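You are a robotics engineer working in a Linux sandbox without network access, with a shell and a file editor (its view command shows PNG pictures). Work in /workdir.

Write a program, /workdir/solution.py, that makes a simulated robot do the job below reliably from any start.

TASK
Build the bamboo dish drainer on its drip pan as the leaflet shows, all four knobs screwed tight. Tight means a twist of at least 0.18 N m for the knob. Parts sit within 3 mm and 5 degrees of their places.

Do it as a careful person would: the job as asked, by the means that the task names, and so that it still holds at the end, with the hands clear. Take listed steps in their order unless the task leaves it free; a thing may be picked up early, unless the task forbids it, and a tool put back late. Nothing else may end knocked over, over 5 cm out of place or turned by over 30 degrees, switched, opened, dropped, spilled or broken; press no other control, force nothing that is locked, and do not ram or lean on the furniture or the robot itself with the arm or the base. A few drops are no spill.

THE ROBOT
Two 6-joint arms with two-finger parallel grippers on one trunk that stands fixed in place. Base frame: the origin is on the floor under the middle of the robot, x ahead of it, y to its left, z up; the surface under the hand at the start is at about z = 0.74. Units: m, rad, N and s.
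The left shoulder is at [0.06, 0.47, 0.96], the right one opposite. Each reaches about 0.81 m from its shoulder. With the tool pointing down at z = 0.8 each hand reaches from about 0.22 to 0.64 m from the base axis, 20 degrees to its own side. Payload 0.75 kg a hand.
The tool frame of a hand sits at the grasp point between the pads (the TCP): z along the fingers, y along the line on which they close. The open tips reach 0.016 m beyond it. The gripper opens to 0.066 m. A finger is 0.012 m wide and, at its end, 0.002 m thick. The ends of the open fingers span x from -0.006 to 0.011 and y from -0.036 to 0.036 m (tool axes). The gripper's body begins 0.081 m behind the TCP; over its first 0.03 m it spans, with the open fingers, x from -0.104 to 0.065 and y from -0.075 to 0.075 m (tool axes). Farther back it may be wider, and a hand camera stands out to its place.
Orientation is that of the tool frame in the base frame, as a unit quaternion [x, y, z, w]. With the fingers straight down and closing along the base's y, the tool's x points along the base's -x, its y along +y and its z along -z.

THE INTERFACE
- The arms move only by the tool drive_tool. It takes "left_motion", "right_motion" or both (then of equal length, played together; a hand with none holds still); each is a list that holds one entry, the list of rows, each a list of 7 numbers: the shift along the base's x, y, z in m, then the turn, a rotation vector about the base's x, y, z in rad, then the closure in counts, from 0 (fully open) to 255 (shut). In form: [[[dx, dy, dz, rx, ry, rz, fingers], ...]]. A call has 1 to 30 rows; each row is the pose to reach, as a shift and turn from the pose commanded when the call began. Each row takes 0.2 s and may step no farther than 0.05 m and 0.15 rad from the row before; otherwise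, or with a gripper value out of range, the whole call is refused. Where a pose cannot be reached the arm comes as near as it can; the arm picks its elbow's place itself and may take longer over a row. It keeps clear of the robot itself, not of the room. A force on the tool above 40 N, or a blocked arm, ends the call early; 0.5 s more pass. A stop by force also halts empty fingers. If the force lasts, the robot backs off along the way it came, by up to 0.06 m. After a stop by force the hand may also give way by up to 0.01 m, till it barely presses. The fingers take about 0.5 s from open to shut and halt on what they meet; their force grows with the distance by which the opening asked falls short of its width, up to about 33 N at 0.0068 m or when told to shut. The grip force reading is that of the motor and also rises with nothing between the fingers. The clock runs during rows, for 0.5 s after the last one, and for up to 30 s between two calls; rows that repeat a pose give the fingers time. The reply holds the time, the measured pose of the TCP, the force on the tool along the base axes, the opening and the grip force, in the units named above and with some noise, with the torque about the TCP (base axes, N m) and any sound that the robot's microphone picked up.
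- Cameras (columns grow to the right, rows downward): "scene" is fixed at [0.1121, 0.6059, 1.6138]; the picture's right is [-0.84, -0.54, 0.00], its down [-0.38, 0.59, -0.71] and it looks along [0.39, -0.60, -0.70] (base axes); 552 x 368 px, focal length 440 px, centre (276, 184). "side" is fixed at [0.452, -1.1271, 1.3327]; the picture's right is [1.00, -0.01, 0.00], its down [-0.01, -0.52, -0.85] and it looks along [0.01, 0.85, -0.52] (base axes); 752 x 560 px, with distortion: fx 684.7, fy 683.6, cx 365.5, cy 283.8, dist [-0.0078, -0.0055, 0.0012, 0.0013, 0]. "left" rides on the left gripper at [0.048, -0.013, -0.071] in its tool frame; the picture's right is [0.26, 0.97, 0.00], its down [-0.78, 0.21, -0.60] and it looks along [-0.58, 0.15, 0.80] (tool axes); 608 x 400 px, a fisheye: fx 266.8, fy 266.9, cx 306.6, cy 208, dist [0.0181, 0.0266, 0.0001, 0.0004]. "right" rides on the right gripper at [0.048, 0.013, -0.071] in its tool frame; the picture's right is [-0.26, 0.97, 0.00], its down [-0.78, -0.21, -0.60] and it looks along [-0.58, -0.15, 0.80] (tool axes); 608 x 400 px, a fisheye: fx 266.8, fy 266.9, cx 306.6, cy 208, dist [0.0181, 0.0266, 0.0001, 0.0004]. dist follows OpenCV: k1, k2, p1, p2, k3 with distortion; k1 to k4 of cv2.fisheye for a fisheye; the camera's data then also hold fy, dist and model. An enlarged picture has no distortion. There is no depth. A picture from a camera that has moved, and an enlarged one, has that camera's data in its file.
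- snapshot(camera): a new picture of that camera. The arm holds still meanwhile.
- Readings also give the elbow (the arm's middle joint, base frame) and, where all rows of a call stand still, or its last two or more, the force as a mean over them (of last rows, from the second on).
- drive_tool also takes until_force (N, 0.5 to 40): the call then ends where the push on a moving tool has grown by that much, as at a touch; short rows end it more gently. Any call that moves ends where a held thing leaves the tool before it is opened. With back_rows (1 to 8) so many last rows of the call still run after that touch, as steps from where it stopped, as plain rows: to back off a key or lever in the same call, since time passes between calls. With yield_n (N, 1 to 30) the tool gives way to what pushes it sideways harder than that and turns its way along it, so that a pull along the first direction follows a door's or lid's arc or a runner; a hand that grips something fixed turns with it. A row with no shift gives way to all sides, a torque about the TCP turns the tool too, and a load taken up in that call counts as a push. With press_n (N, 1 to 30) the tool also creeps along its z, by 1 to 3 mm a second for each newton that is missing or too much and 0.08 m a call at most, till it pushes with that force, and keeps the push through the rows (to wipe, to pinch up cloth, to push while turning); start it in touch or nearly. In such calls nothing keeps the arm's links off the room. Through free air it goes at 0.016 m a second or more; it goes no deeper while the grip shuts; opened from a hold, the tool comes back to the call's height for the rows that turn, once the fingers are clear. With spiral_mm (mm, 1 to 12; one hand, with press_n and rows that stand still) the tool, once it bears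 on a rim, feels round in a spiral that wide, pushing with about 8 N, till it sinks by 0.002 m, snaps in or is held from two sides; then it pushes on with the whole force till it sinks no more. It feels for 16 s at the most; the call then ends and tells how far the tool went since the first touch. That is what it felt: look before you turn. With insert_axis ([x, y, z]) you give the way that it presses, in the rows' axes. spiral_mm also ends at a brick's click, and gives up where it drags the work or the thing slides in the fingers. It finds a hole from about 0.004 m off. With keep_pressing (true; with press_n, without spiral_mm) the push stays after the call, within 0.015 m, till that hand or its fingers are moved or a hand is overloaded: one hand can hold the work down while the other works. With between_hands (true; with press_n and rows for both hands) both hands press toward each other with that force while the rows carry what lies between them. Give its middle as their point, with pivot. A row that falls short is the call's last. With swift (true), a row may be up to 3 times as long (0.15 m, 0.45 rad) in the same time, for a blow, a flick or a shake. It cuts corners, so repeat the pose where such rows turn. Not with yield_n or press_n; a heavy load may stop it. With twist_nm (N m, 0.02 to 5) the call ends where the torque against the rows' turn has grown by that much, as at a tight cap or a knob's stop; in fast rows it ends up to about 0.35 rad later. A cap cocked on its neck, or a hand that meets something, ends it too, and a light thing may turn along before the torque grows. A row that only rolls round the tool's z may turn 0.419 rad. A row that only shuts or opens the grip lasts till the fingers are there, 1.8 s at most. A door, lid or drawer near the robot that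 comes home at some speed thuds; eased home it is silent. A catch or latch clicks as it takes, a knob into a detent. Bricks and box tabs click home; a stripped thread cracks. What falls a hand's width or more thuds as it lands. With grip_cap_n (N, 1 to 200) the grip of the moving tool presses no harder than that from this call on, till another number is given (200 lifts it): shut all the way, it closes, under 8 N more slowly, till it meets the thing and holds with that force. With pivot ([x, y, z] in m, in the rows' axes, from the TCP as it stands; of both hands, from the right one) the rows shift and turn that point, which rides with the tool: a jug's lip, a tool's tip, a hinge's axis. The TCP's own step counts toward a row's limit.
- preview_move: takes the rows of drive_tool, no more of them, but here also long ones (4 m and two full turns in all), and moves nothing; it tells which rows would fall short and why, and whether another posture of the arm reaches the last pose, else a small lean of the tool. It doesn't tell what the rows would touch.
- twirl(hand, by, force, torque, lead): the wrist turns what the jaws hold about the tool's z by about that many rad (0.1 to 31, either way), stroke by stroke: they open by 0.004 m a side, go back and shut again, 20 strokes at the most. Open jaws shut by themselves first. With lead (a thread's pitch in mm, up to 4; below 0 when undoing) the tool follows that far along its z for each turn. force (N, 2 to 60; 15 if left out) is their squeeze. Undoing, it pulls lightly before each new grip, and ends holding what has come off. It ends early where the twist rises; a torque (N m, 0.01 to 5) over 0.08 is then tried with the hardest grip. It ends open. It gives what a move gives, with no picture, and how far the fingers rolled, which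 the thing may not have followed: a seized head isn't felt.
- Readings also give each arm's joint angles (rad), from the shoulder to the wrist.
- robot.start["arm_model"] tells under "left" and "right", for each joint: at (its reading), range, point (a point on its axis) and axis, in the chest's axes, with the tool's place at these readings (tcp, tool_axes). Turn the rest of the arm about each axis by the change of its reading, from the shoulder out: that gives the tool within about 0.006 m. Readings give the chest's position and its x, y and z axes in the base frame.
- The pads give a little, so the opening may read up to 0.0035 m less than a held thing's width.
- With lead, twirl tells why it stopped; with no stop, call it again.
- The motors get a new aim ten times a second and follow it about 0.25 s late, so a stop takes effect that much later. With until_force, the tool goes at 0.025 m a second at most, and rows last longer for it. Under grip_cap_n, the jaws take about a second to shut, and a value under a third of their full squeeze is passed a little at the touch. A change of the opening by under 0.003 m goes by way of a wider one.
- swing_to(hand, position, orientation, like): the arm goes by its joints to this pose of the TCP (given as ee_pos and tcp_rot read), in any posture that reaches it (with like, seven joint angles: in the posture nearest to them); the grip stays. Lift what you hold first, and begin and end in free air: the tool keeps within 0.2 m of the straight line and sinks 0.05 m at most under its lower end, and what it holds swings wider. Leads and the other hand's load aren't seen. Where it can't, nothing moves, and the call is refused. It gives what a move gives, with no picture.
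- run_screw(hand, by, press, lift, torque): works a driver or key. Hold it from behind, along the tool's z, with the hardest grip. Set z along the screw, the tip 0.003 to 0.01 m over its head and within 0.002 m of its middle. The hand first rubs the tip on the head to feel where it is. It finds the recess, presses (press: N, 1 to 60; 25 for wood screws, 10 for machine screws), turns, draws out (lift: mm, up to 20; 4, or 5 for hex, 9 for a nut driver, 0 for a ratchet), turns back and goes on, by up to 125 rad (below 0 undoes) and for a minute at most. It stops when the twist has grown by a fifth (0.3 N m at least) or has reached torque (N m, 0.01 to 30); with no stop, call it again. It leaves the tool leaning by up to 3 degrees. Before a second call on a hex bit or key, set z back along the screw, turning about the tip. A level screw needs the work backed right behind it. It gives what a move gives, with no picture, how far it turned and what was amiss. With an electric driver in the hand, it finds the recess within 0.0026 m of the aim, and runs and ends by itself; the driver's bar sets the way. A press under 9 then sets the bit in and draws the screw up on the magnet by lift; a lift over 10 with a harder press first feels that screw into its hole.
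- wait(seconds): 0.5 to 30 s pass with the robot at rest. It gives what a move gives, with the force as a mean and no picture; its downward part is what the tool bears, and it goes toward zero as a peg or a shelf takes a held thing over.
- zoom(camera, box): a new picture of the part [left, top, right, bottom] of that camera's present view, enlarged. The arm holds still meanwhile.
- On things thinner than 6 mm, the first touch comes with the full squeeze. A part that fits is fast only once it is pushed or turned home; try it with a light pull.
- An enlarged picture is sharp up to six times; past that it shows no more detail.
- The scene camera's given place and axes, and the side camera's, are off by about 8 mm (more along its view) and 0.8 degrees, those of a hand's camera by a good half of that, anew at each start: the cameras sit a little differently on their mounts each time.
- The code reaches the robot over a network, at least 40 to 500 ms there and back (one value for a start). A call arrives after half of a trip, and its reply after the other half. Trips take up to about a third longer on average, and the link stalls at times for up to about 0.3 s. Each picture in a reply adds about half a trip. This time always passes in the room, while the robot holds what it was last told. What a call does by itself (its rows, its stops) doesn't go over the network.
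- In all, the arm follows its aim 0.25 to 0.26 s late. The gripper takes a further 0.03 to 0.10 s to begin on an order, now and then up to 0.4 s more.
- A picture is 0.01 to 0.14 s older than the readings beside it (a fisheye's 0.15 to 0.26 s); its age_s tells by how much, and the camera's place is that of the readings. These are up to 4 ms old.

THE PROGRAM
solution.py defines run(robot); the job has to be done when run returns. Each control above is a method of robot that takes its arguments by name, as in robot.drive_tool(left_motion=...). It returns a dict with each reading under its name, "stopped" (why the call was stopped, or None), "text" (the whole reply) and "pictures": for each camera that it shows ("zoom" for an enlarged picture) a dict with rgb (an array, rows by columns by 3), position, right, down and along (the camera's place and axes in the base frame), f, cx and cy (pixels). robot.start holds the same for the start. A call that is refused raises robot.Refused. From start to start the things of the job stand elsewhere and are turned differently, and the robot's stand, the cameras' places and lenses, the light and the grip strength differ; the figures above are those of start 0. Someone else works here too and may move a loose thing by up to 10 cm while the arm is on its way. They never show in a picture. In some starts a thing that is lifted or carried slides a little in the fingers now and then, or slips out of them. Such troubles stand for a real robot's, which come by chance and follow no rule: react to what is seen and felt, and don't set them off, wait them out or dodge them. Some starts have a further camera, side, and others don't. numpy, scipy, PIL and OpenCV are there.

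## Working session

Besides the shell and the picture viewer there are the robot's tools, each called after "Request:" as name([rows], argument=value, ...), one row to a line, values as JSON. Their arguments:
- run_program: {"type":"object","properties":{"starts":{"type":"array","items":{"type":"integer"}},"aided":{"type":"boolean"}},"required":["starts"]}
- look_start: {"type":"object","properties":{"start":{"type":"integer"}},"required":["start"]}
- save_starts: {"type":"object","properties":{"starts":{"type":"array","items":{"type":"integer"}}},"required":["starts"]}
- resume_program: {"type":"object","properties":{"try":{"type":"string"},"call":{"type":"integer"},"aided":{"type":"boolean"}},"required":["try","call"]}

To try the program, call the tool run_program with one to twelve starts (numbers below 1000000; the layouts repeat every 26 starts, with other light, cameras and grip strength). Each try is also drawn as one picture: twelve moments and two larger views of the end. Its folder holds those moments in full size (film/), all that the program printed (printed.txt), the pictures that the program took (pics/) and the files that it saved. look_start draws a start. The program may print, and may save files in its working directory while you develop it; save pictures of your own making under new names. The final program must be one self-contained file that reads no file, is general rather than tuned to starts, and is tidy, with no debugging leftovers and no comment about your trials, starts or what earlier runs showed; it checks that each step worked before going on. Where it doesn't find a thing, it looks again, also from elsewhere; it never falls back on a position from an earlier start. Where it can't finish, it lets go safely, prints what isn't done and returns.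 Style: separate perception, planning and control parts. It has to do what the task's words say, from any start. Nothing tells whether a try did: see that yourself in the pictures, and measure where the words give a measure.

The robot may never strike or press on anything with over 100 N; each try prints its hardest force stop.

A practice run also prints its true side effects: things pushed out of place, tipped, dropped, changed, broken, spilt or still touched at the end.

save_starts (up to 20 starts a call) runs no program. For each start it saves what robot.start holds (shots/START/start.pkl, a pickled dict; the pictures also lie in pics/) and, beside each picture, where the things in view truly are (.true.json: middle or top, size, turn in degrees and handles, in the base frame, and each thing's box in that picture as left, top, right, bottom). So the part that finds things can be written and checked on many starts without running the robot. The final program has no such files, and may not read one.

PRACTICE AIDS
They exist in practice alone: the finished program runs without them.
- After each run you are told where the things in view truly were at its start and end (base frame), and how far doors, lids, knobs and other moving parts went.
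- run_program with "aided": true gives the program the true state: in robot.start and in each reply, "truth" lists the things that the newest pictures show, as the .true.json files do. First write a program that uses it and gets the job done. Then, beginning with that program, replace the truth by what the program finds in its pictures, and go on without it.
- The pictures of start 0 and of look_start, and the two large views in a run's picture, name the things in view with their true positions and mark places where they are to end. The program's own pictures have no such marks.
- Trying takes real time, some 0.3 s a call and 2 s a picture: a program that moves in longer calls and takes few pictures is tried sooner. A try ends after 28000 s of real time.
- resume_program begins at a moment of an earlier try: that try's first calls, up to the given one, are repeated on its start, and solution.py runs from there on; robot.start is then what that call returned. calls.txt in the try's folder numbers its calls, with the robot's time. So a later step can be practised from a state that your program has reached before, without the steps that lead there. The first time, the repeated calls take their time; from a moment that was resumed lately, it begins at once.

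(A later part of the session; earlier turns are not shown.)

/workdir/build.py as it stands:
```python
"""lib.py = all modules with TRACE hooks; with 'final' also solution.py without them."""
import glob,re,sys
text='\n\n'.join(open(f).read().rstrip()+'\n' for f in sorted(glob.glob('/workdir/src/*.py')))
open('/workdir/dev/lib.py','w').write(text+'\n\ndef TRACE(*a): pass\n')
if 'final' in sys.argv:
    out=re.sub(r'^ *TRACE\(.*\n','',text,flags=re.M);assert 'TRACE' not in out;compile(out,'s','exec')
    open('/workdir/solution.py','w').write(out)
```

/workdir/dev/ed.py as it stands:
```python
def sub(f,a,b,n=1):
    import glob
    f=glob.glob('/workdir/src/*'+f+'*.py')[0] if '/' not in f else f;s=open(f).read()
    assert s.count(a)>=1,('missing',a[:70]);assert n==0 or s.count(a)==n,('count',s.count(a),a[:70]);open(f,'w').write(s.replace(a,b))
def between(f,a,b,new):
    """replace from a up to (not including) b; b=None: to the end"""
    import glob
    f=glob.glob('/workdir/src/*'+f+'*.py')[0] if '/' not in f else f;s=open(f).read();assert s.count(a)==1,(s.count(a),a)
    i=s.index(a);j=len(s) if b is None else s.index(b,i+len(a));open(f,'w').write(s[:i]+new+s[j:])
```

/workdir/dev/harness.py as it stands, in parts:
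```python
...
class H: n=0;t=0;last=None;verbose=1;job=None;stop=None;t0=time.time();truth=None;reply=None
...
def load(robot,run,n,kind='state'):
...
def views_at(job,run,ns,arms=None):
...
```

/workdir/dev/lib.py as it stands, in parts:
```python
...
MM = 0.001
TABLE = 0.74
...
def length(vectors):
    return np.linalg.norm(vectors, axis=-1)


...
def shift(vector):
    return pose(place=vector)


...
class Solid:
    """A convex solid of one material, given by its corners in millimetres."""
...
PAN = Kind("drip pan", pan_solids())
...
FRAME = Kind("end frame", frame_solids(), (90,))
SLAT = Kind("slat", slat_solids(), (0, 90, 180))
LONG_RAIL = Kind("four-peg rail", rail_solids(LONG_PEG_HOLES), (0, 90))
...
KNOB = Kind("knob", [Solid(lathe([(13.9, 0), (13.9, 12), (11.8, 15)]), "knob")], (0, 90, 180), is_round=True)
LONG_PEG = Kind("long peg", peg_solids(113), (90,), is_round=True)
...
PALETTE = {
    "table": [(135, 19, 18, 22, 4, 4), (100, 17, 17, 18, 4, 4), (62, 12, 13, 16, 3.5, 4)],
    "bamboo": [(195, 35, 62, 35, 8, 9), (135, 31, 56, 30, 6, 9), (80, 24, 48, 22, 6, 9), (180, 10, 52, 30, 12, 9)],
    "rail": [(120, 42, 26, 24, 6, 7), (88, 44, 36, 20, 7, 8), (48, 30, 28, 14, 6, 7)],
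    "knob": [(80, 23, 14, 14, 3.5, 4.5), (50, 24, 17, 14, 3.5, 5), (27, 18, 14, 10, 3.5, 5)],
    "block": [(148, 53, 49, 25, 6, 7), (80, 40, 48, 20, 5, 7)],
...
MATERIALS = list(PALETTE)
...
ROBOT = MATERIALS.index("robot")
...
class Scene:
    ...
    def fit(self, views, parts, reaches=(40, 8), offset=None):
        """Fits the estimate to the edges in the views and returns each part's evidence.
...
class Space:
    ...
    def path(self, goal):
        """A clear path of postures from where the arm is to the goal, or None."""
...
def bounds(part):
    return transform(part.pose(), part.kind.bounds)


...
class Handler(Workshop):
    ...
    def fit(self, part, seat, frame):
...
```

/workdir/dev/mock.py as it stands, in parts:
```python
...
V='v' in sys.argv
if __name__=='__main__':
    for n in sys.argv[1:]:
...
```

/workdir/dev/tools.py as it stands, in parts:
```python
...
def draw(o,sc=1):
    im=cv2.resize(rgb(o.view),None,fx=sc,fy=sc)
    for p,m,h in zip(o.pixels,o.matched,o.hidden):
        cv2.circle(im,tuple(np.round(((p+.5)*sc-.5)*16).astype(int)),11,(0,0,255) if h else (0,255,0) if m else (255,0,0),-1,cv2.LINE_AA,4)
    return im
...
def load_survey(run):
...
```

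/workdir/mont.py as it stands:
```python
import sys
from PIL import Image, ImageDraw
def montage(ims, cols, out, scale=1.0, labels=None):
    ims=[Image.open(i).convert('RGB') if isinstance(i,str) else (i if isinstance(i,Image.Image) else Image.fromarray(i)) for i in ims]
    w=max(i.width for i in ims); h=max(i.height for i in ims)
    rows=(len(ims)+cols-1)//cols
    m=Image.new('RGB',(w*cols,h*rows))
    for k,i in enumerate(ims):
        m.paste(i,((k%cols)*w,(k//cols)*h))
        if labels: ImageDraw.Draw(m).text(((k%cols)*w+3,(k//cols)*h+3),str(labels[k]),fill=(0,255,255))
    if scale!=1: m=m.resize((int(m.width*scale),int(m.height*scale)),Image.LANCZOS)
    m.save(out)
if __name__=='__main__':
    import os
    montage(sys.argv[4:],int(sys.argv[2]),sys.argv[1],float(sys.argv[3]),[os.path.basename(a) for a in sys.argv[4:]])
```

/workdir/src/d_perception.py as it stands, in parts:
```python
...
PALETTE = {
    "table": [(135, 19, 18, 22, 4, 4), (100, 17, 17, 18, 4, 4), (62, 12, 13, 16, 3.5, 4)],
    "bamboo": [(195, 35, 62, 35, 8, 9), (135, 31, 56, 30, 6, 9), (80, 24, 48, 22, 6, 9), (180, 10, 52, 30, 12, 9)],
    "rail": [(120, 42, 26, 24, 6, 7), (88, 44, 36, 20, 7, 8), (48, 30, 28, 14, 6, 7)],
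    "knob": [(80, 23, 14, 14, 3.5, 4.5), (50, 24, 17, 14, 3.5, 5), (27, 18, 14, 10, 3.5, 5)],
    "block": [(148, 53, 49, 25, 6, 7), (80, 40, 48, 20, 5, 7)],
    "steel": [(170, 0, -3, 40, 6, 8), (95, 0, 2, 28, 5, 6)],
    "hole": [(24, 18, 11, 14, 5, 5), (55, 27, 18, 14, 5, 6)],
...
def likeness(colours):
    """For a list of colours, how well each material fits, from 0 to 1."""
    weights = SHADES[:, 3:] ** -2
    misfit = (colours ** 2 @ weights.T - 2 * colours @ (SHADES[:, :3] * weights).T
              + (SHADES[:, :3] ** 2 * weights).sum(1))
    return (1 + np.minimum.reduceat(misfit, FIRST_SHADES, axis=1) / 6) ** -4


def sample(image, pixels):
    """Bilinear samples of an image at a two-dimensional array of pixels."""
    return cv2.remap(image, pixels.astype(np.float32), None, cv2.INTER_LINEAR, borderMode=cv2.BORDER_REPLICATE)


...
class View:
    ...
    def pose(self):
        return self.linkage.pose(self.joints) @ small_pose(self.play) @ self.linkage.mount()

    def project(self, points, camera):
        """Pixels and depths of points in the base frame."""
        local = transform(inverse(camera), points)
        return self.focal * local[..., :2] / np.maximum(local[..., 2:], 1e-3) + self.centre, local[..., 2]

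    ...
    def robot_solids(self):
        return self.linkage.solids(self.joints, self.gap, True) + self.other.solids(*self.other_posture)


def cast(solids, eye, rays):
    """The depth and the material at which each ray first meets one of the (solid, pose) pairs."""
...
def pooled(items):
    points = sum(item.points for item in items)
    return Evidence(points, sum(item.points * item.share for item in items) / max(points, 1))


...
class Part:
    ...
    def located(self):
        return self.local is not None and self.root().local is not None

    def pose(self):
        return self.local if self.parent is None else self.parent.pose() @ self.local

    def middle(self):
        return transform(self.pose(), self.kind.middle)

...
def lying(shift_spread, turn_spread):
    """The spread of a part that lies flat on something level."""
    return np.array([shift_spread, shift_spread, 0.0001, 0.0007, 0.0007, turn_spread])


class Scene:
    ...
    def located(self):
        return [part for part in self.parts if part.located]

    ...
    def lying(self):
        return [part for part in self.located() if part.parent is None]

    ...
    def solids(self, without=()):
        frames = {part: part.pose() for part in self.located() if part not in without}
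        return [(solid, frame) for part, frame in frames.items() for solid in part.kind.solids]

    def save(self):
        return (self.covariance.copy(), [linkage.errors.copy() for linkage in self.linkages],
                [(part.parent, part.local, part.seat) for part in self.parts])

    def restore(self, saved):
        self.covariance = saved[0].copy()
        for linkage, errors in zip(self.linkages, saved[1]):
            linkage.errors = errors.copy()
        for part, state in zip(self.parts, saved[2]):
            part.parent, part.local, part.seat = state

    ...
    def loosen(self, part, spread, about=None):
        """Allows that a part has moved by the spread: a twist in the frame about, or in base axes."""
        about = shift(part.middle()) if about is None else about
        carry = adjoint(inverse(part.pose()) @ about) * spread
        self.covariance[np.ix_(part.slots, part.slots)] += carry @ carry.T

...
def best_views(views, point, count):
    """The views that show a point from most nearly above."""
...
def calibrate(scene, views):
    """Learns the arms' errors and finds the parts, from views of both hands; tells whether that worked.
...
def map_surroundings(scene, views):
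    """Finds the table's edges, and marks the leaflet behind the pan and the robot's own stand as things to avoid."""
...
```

View /workdir/pics/m1.png

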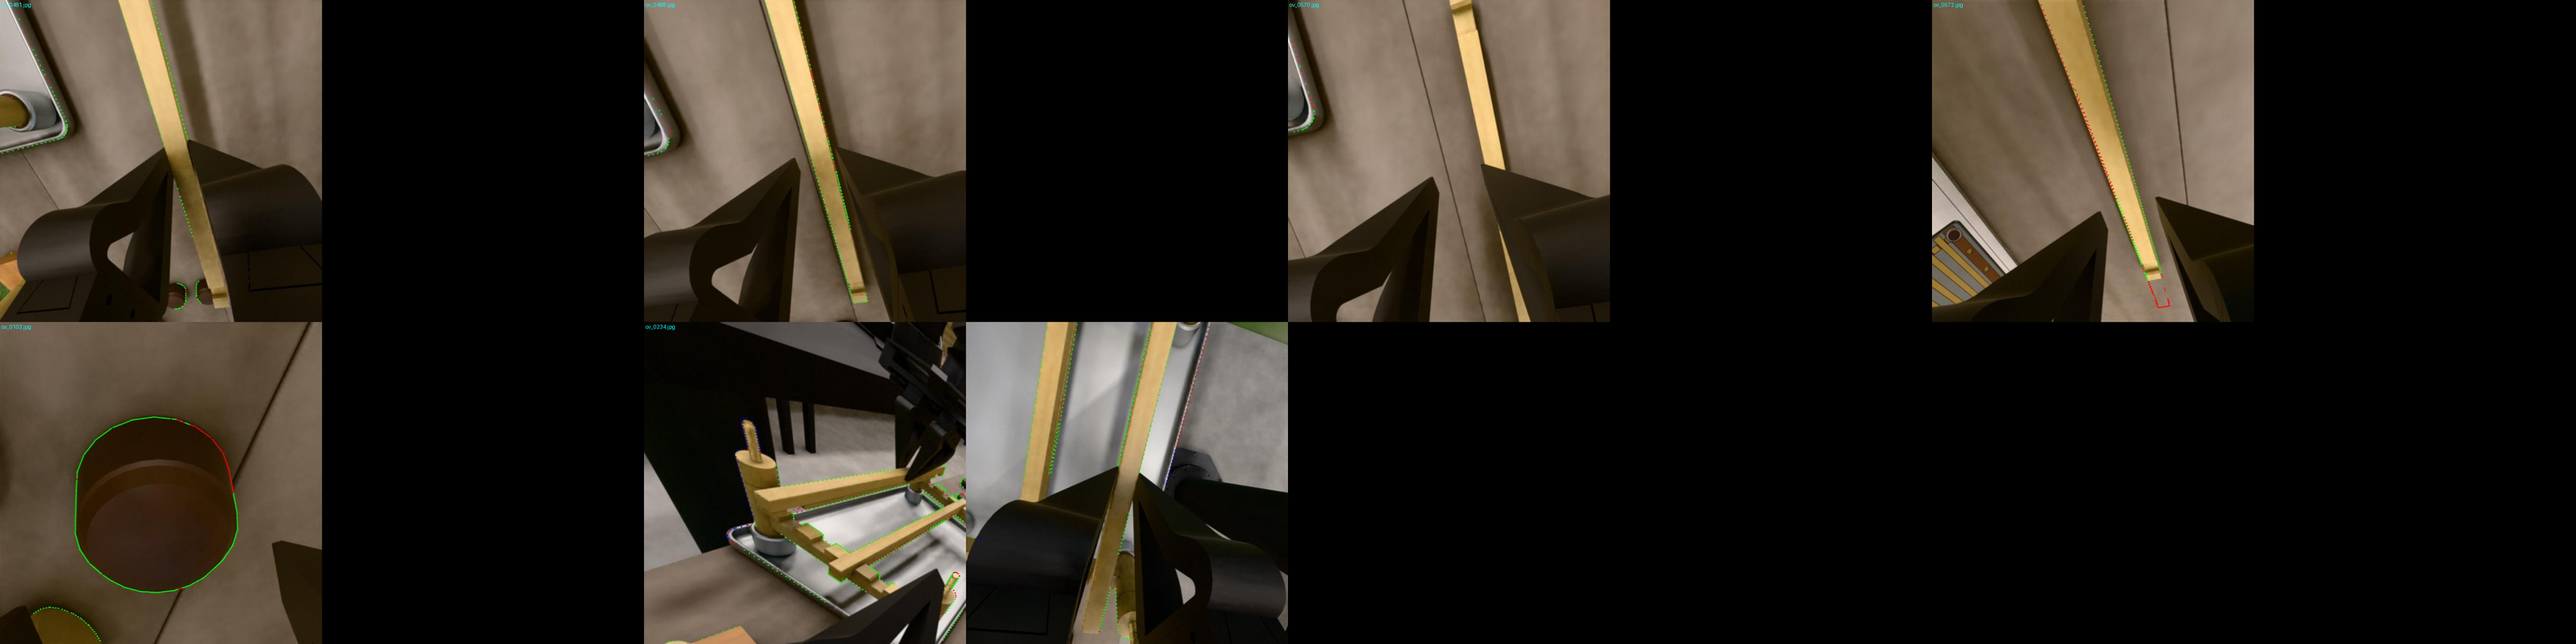

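```bash
cd /workdir && cat > dev/r4.py <<'E'
import sys; sys.path.insert(0,'/workdir/dev')
from harness import *
run='029_start19';ims=[]
zs=[int(l.split()[0]) for l in open(f'/workdir/runs/{run}/calls.txt') if 'zoom' in l]
for n in (65,238,285):
    job,_=load(None,run,n);s=job.scene;arm=job.hands.arms[1]
    z=next(k for k in zs if k>n);V=views_at(job,run,[z],[arm]);v=V[0];v.gap=.024
    part=min((p for p in s.lying() if p.kind is SLAT),key=lambda p:length(p.middle()-arm.linkage.pose(v.joints)[:3,3]))
    s.loosen(part,lying(.002,.01));e=s.fit(V,[part])[part];o=H.last[0];print(z,e,job.hands.table_rgb[arm])
    im=draw(o,2);ims.append(im[100:900,300:900])
    for i in np.flatnonzero(~o.matched)[5::30]:
        c=sample(v.colours,(o.pixels[i]+np.arange(-8,9,2)[:,None]*o.normals[i])[None])[0]
        print(o.pixels[i].round(),' '.join('%d,%d,%d:%s'%(*x,MATERIALS[m][:2]) for x,m in zip(c,likeness(c).argmax(1))),o.strength[i].round(1),((o.edges[i]-o.pixels[i])@o.normals[i]).round(1))
montage(ims,3,'/workdir/pics/m1.png')
E
cd dev; python3 r4.py
```

```text
67 Evidence(points=180, share=np.float64(0.3692574935352058), ends=np.float64(0.9999999618135138)) [118.557  98.38   74.775]
[259. 330.] 187,38,75:ba 188,38,72:ba 185,38,69:ba 156,36,64:ba 115,28,49:ba 83,22,33:ba 76,19,27:ba 69,17,27:ba 59,15,29:ra [0. 0. 0.] [    0.1 21431.8    -5.7]
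[312.  95.] 212,42,75:ba 210,43,76:ba 197,41,73:ba 157,34,59:ba 120,25,40:ba 84,20,30:ba 76,19,27:ba 78,19,26:ba 80,19,26:ba [0. 0. 0.] [   -1.5  8013.6 54009.7]
[309. 281.] 170,34,68:ba 168,35,68:ba 164,34,67:ba 147,30,60:ba 97,21,44:ba 53,16,31:ra 48,14,28:ra 50,15,28:ra 51,15,27:ra [0. 0. 0.] [   -0.5 -1690.6 24290.7]
[381.  15.] 211,37,69:ba 209,36,71:ba 201,35,70:ba 177,31,62:ba 114,23,44:ba 65,17,30:ba 60,16,26:ra 61,16,26:ra 63,17,26:ra [0. 0. 0.] [   -0.5  3112.1 30371.3]
[306. 119.] 204,41,76:ba 202,42,78:ba 185,40,74:ba 141,33,62:ba 103,26,45:ba 75,21,32:ba 73,19,28:ba 74,19,28:ba 78,19,28:ba [0. 0. 0.] [   -1.2  3496.6 70040.3]
240 Evidence(points=231, share=np.float64(0.4902870463678245), ends=np.float64(0.9999998595858929)) [118.557  98.38   74.775]
[263. 211.] 188,31,59:ba 165,28,54:ba 128,23,44:ba 107,20,33:ba 91,18,28:ba 68,17,25:ho 64,16,23:ho 67,17,22:ho 69,17,22:ta [0. 0. 0.] [   -4.  50191.4    22.2]
[198. 458.] 153,29,54:ba 151,28,53:ba 137,24,51:ba 101,21,46:ba 71,18,39:ba 48,16,32:ra 43,14,27:ra 44,14,27:ra 46,15,26:ra [0. 0. 0.] [    0.1    -5.9 34457.3]
[242. 430.] 148,29,55:ba 146,29,55:ba 144,29,55:ba 136,28,53:ba 95,22,43:ba 47,17,31:ra 40,15,25:ra 40,15,24:ra 38,14,24:kn [0. 0. 0.] [   0.3 1806.2   -6.2]
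[242. 289.] 185,31,61:ba 162,28,56:ba 120,23,48:ba 98,20,38:ba 79,19,31:ba 60,17,26:ra 60,17,23:ho 62,17,23:ho 64,17,22:ho [0. 0. 0.] [   -4.1 55528.9    -1.6]
[198. 457.] 152,29,54:ba 151,27,53:ba 131,24,50:ba 93,21,44:ba 65,18,37:ba 45,15,30:ra 44,14,27:ra 44,14,27:ra 47,15,27:ra [0. 0. 0.] [   -0.2     5.2 42334.4]
287 Evidence(points=164, share=np.float64(0.47169217131132607), ends=np.float64(0.8121598306297668)) [118.557  98.38   74.775]
[269. 286.] 147,31,60:ba 152,31,58:ba 156,31,57:ba 142,29,54:ba 105,25,44:ba 70,19,31:ba 62,17,25:ho 64,17,24:ho 65,17,23:ho [0. 0. 0.] [    0.4    -7.7 -7260.6]
[328.  27.] 184,34,66:ba 183,34,67:ba 172,33,66:ba 137,29,57:ba 100,24,43:ba 66,19,31:ba 58,17,26:ra 59,16,25:ra 61,16,25:ra [0. 0. 0.] [    -0.5 -11300.5  37397.8]
[374.  40.] 176,33,66:ba 175,34,67:ba 173,34,66:ba 156,31,59:ba 100,24,44:ba 52,16,30:ra 47,14,25:ra 48,14,25:ra 50,14,26:ra [0. 0. 0.] [   -0.2    -7.7 17089.2]
[329.  20.] 182,34,67:ba 179,33,68:ba 168,33,65:ba 140,30,56:ba 102,25,41:ba 67,20,30:ba 60,17,25:ra 61,17,24:ho 63,17,25:ho [0. 0. 0.] [   -0.7 -4872.6 37309.8]
```

View /workdir/pics/m1.png

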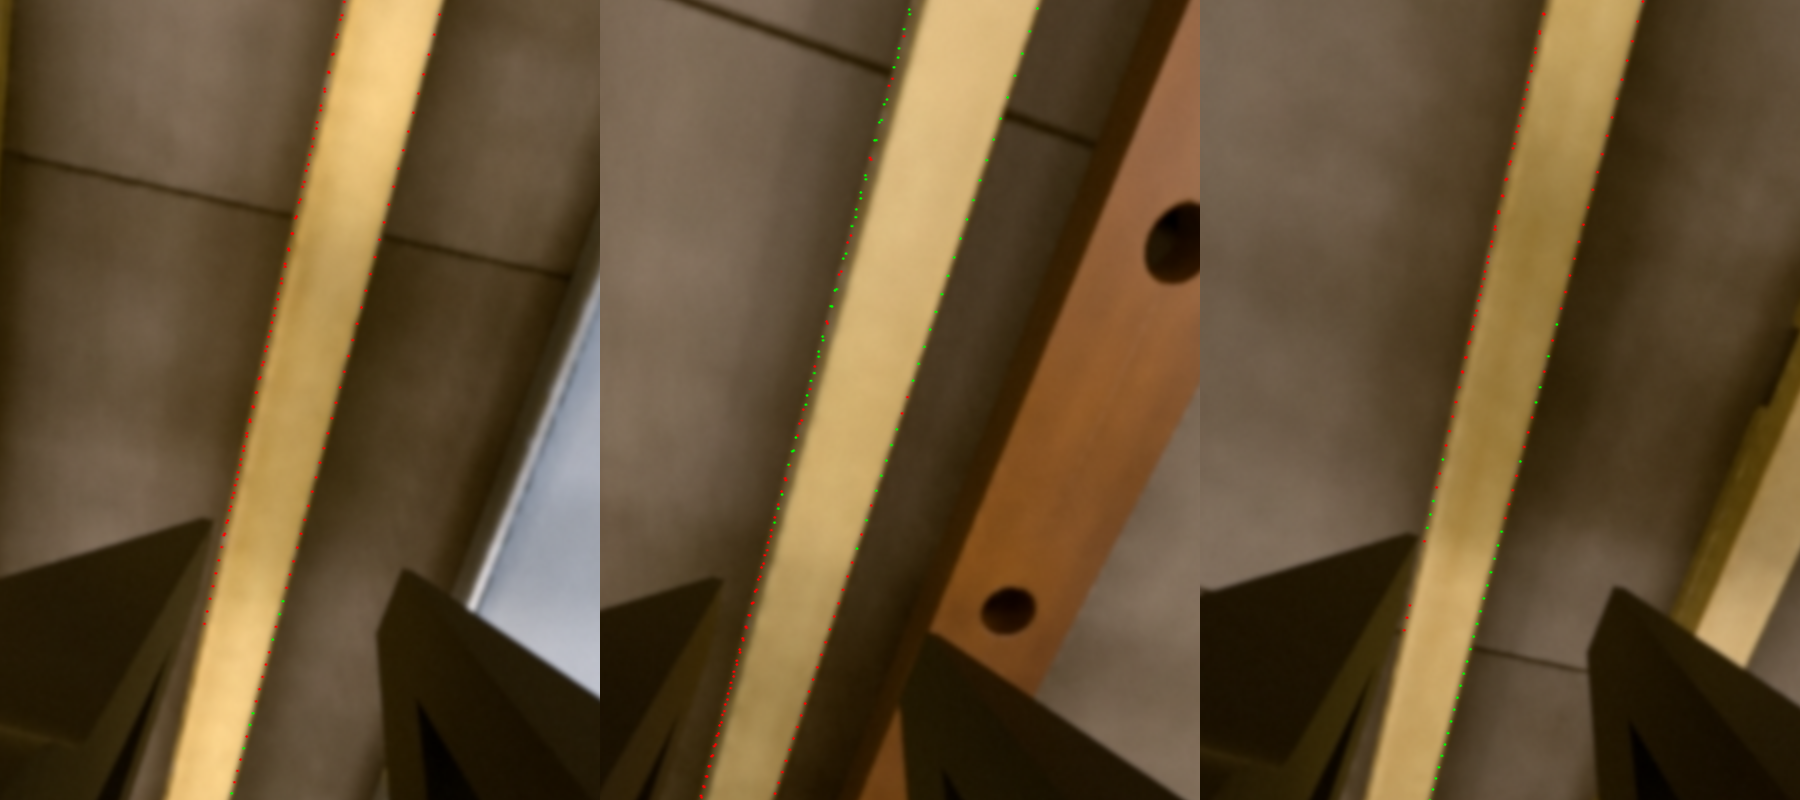

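```bash
cd /workdir && cat dev/c2.py; ls dev; ls runs | tr '\n' ' '; cat dev/mk.sh; grep -n "maps\|pkl" dev/mock.py | head
```

```text
"""calibration on saved surveys, with the joint errors drawn anew"""
from tools import *
n=int(sys.argv[1]);run=glob.glob(f'/workdir/runs/0[12][034]_start{n}');run=[r for r in run if r.split('/')[-1][:3] in('010','023','024','025')];run=max(run)
out=[]
lib.TRACE=lambda tag,*a: out.append('%d/%.2f'%(len(a[0]),np.mean(a[0]))) if tag=='alone' else out.append('all %.2f'%np.mean([e.share for e in a[0].values()])) if tag=='calibrated' else None
E=None
for seed in range(int(sys.argv[2])):
    s,V=load_survey(run);t=time.time();out.clear()
    if E is not None:
        rng=np.random.default_rng(seed+100*n)
        for l,e in zip(s.linkages,E):
            d=e-rng.normal(size=6)*[.012,.015,.015,.04,.035,.055]
            for v in V:
                if v.linkage is l: v.joints=v.joints+d
    ok=calibrate(s,V)
    if seed==0:
        E=[l.errors[:6].copy() for l in s.linkages];out.append(str((np.array(E)*1e3).round().astype(int).tolist()))
        if ok and not os.path.exists(f'maps/{n}.pkl'):
            map_surroundings(s,V);pickle.dump(([l.errors for l in s.linkages],[p.local for p in s.parts],s.table,[(x.corners/MM,x.material,F) for x,F in s.fixtures]),open(f'/workdir/dev/maps/{n}.pkl','wb'))
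    print(n,seed,ok,[str(p) for p in s.parts if p.local is None],*out,'%.0fs'%(time.time()-t),flush=True)
__pycache__
ba1.py
ba2.py
base.py
c1.py
c2.py
c3.py
c4.py
c5.py
chroma.py
col1.py
d1.py
d2.py
d3.py
d4.py
dims.pkl
e1.py
ed.py
exp.py
fing.py
h1.py
h2.py
hand1.py
harness.py
kin1.py
kin2.py
kin3.py
lib.py
m2.py
maps
mk.sh
mock.out
mock.py
plot.py
r1.py
r2.py
r3.py
r4.py
s1.py
s2.py
s3.py
sift1.py
sim.py
t1.py
t2.py
t3.py
t4.py
times.txt
tools.py
vis.py
001_start0 004_start0 005_start0 005_start21 005_start3 006_start0 007_start0 008_start0 008_start21 009_start0 010_start0 010_start1 010_start2 010_start21 010_start22 010_start3 010_start4 010_start5 010_start6 010_start7 010_start8 010_start9 011_start0 012_start2 013_start2 014_start2 015_start2 015_start9 016_start2 017_start2 018_start9 019_start2 020_start2 021_start2 022_start2 023_start10 023_start11 023_start12 023_start13 023_start14 023_start15 023_start16 024_start17 024_start18 024_start19 024_start20 024_start23 024_start24 024_start25 025_start12 026_start2 027_start0 028_start2 029_start12 029_start19 029_start3 029_start8 #!/bin/bash
cd /workdir; python3 build.py; cd dev
echo "$@" | xargs -n1 -P2 timeout 100 python3 mock.py 2>&1 | cut -c1-${W:-1000}
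5:    E,P,s.table,fx=pickle.load(open(f'/workdir/dev/maps/{n}.pkl','rb'));s.fixtures=[(Solid(c,m),F) for c,m,F in fx]
12:        s.start=pickle.load(open(f'/workdir/shots/{n}/start.pkl','rb'));s.t=0;s.gap={h:.066 for h in('left','right')};s.width={h:.028 for h in s.gap};s.rng=np.random.default_rng(int(os.environ.get('SEED',0)))
```

```bash
cd /workdir/dev && mkdir -p cal && cat > p0.py <<'E'
from tools import *
n=int(sys.argv[1]);run=max(r for r in glob.glob(f'/workdir/runs/0*_start{n}') if r.split('/')[-1][:3] in('010','023','024','025'))
lib.TRACE=lambda *a:0
s,V=load_survey(run);ok=calibrate(s,V);map_surroundings(s,V)
pickle.dump((run,[l.errors for l in s.linkages],[p.local for p in s.parts],s.table,s.covariance,[(x.corners/MM,x.material,F) for x,F in s.fixtures]),open(f'cal/{n}.pkl','wb'));print(n,ok,end='; ')
E
cat >> tools.py <<'E'
def load_cal(n):
    run,E,P,t,C,fx=pickle.load(open(f'/workdir/dev/cal/{n}.pkl','rb'));s,V=load_survey(run);s.table,s.covariance=t,C;s.fixtures=[(Solid(c,m),F) for c,m,F in fx]
    for l,e in zip(s.linkages,E): l.errors=e
    for p,x in zip(s.parts,P): p.local=x
    return s,V
E
time (seq 0 25 | xargs -n1 -P2 python3 p0.py)
```

```text
0 True; 1 True; 3 True; 2 True; 4 True; 5 True; 6 True; 7 True; 8 True; 10 True; 9 True; 12 True; 11 True; 14 True; 13 True; 15 True; 16 True; 17 True; 18 True; 20 True; 21 True; 22 True; 23 True; 19 True; 25 True; 24 True; 
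real	4m46.898s
user	8m28.003s
sys	0m15.544s
```

```bash
cd /workdir/dev && cat > p1.py <<'E'
from tools import *
lib.TRACE=lambda *a:0
def labelled(s,v,step=3):
    cam=v.pose();shape=tuple(v.size[::-1]//step)
    px=np.indices(shape)[::-1].reshape(2,-1).T*step
    rays=v.rays(px,cam);d,m=cast(s.solids()+s.fixtures+v.robot_solids(),cam[:3,3],rays)
    g=cam[:3,3]+rays*(TABLE-cam[2,3])/np.minimum(rays[:,2:],-1e-6)
    m[~np.isfinite(d)&~((g[:,:2]>s.table[0]+.01)&(g[:,:2]<s.table[1]-.01)).all(1)]=ROBOT
    m=m.reshape(shape).astype(np.uint8);k=np.ones((3,3));ok=(cv2.erode(m,k)==cv2.dilate(m,k)).ravel()
    return v.colours[px[:,1],px[:,0]][ok],m.ravel()[ok]
if __name__=='__main__':
  ims=[]
  col=np.array([(120,120,120),(230,200,0),(255,0,0),(200,0,200),(255,140,0),(0,150,255),(0,255,0),(0,0,0)])
  for n in range(26):
    s,V=load_cal(n);r=[labelled(s,v) for v in V];c=np.vstack([x[0] for x in r]);m=np.concatenate([x[1] for x in r])
    np.savez(f'cal/px{n}.npz',c=c,m=m)
    im=np.full((240,256,3),255.);
    for ch,off in((2,100),(1,225)):
      for k in (5,0,1,2,3):
        if ch==2 and k in(2,3): continue
        Hh=np.zeros((240,256));x=c[m==k];np.add.at(Hh,(np.clip(off-x[:,ch]*(1,1.5)[ch==1],0,239).astype(int),np.clip(x[:,0],0,255).astype(int)),1)
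        a=np.clip(np.log1p(Hh)/np.log1p(Hh.max()+1)*1.5,0,1)[...,None];im=im*(1-a)+a*col[k]
    im=im.astype(np.uint8)
    for k in(0,1):
        for sh in PALETTE[MATERIALS[k]]: cv2.ellipse(im,(int(sh[0]),int(100-sh[2])),(int(sh[3]),int(sh[5])),0,0,360,(0,0,0))
    for k in(2,3):
        for sh in PALETTE[MATERIALS[k]]: cv2.ellipse(im,(int(sh[0]),int(225-1.5*sh[1])),(int(sh[3]),int(1.5*sh[4])),0,0,360,(0,0,0))
    cv2.putText(im,str(n),(5,18),0,.6,(0,0,0));im[:,-1]=0;im[-1]=0;ims.append(im)
  montage(ims,7,'/workdir/pics/m1.png')
E
python3 p1.py
```

```text
(no output)
```

View /workdir/pics/m1.png

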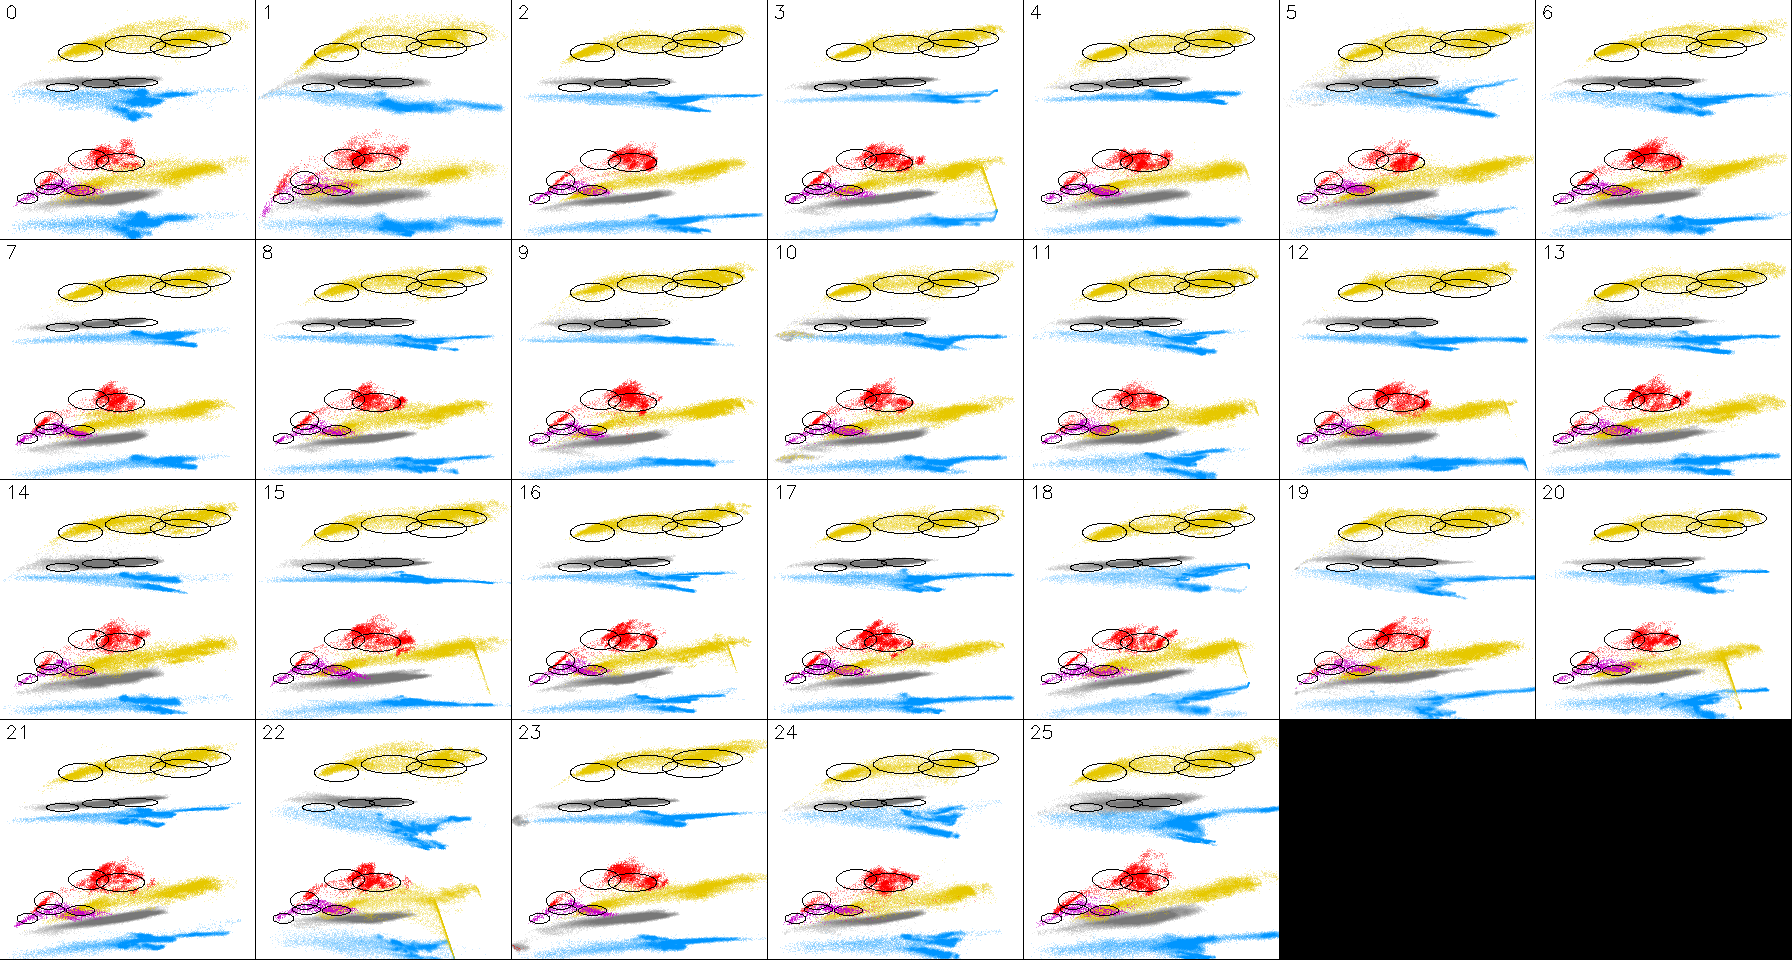

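```bash
cd /workdir/dev && cat > p2.py <<'E'
from tools import *
lib.TRACE=lambda *a:0
def setpal(Pl):
    lib.SHADES=np.array([s for v in Pl.values() for s in v],np.float32);lib.FIRST_SHADES=np.cumsum([0]+[len(v) for v in Pl.values()])[:-1]
OLD=dict(PALETTE)
NEW={**PALETTE,
 "table": [(135, 19, 18, 22, 4, 4), (100, 17, 17, 18, 4, 4), (62, 12, 13, 16, 3.5, 4), (66, 17, 23, 20, 3.5, 4)],
 "bamboo": [(195, 35, 62, 35, 8, 9), (135, 31, 58, 30, 6, 9), (82, 24, 49, 18, 5, 6.5), (50, 20, 37, 9, 4, 4.5), (180, 10, 52, 30, 12, 9)],
 "rail": [(120, 44, 28, 24, 7, 7), (88, 46, 36, 20, 7, 8), (48, 30, 28, 14, 5, 6), (24, 26, 12, 6, 4, 4)],
 "knob": [(80, 23, 14, 14, 3.5, 4.5), (50, 24, 17, 14, 3.5, 5), (27, 18, 14, 10, 3.5, 5), (13, 13, 7, 4, 3, 3)],
 "steel": [(170, 0, -3, 40, 6, 8), (95, 0, 2, 28, 5, 6), (140, -10, -25, 35, 8, 12)],
}
if __name__=='__main__':
  if sys.argv[1]=='px':
    for name,Pl in(('old',OLD),('new',NEW)):
        setpal(Pl);R=[]
        for n in range(26):
            d=np.load(f'cal/px{n}.npz');c,m=d['c'],d['m'];f=likeness(c);f[:,6]=0;a=f.argmax(1);R.append([(a[m==k]==k).mean() for k in range(6)])
        R=np.array(R);print(name,R.mean(0),R.min(0),R.argmin(0))
  else:
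    n=int(sys.argv[1]);s,V=load_cal(n);sv=s.save();o='%2d'%n
    for Pl in(OLD,NEW):
        setpal(Pl);s.restore(sv);e=s.fit(V,s.located(),(6,));o+=' |'
        for k in(PAN,FRAME,SLAT,LONG_RAIL,KNOB,LONG_PEG): o+=' %2.0f'%(100*pooled([v for p,v in e.items() if p.kind is k]).share)
        s.covariance[:]=0
        for p in s.lying(): p.local=p.local@shift([.004,.004,0] if p.kind is not FRAME else [.004,0,.004])
        e=s.fit(V[::2],s.lying(),(6,));o+=' (%2.0f)'%(100*pooled(e.values()).share)
    print(o)
E
python3 p2.py px; seq 0 25 | xargs -n1 -P2 python3 p2.py | sort -n
```

```text
old [0.996 0.997 0.933 0.919 0.92  0.995] [0.987 0.979 0.815 0.77  0.806 0.988] [23  1  1 19 14 22]
new [0.997 0.997 0.948 0.93  0.915 0.995] [0.987 0.989 0.864 0.79  0.8   0.988] [23 10  0 19 14  1]
 0 | 93 93 89 81 100 92 (65) | 93 96 90 81 100 92 (65)
 1 | 89 85 82 73 90 89 (35) | 89 91 86 73 97 88 (37)
 2 | 91 91 84 98 99 94 (58) | 91 94 85 98 99 94 (58)
 3 | 80 94 86 90 100 95 (58) | 80 96 87 90 100 94 (59)
 4 | 87 87 86 89 97 93 (43) | 87 87 86 89 97 93 (45)
 5 | 66 85 79 68 91 92 (40) | 66 86 81 68 91 93 (40)
 6 | 85 93 84 94 99 93 (47) | 85 95 86 94 99 94 (49)
 7 | 77 91 89 85 100 92 (48) | 77 92 88 86 100 92 (49)
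 8 | 95 91 86 90 100 91 (62) | 95 94 88 90 100 94 (63)
 9 | 90 90 86 74 94 95 (46) | 89 91 87 74 93 96 (46)
10 | 86 90 82 92 99 94 (45) | 85 92 85 91 99 94 (47)
11 | 87 93 84 74 99 95 (54) | 87 95 87 75 99 96 (56)
12 | 89 89 83 92 100 94 (54) | 89 94 85 92 100 95 (56)
13 | 83 89 83 80 99 91 (42) | 83 91 85 80 99 91 (44)
14 | 88 91 86 89 99 92 (56) | 88 93 88 88 99 94 (58)
15 | 89 92 87 93 99 93 (53) | 89 94 87 93 100 93 (54)
16 | 83 93 85 82 100 93 (56) | 83 95 87 83 100 94 (58)
17 | 93 94 85 93 99 93 (62) | 93 97 86 93 99 94 (63)
18 | 58 95 87 89 98 96 (56) | 58 95 87 89 98 96 (56)
19 | 85 86 78 60 88 95 (45) | 85 89 81 63 87 95 (48)
20 | 84 93 82 90 100 95 (62) | 84 96 85 90 100 95 (63)
21 | 64 90 89 82 100 93 (55) | 64 91 89 83 100 93 (56)
22 | 86 71 76 85 100 92 (50) | 86 81 83 85 100 94 (54)
23 | 82 95 88 94 99 95 (60) | 82 97 88 94 100 94 (61)
24 | 71 76 78 87 91 85 (48) | 71 77 79 87 91 85 (49)
25 | 83 93 79 84 100 95 (51) | 83 96 82 84 100 94 (53)
```

```bash
cd /workdir && cat > /tmp/e.py <<'E'
import sys; sys.path.insert(0,'/workdir/dev')
from ed import *
sub('d_','(62, 12, 13, 16, 3.5, 4)],','(62, 12, 13, 16, 3.5, 4), (66, 17, 23, 20, 3.5, 4)],')
sub('d_','''(135, 31, 56, 30, 6, 9), (80, 24, 48, 22, 6, 9), (180, 10, 52, 30, 12, 9)],''','''(135, 31, 58, 30, 6, 9), (82, 24, 49, 18, 5, 6.5), (50, 20, 37, 9, 4, 4.5),
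               (180, 10, 52, 30, 12, 9)],''')
sub('d_','[(120, 42, 26, 24, 6, 7), (88, 44, 36, 20, 7, 8), (48, 30, 28, 14, 6, 7)]','[(120, 44, 28, 24, 7, 7), (88, 46, 36, 20, 7, 8), (48, 30, 28, 14, 5, 6), (24, 26, 12, 6, 4, 4)]')
sub('d_','(27, 18, 14, 10, 3.5, 5)]','(27, 18, 14, 10, 3.5, 5), (13, 13, 7, 4, 3, 3)]')
sub('d_','(95, 0, 2, 28, 5, 6)]','(95, 0, 2, 28, 5, 6), (140, -10, -25, 35, 8, 12)]')
E
python3 /tmp/e.py; python3 build.py; cd dev; cat > p3.py <<'E'
from tools import *
L=[]
lib.TRACE=lambda t,*a:L.append(a[0]) if t=='fit' else 0
ims=[]
for n,k in((18,PAN),(21,PAN),(5,PAN),(19,LONG_RAIL)):
    s,V=load_cal(n);p=next(p for p in s.parts if p.kind is k);W=best_views(V,p.middle(),2)
    s.fit(W,s.located(),(6,))
    for o in L[-1]:
        px=o.view.project(bounds(p),o.view.pose())[0];lo=np.maximum(px.min(0)-8,0).astype(int)*2;hi=(px.max(0)+8).astype(int)*2
        ims.append(draw(o,2)[lo[1]:hi[1],lo[0]:hi[0]][:560,:480])
montage(ims,4,'/workdir/pics/m1.png')
E
python3 p3.py
```

```text
(no output)
```

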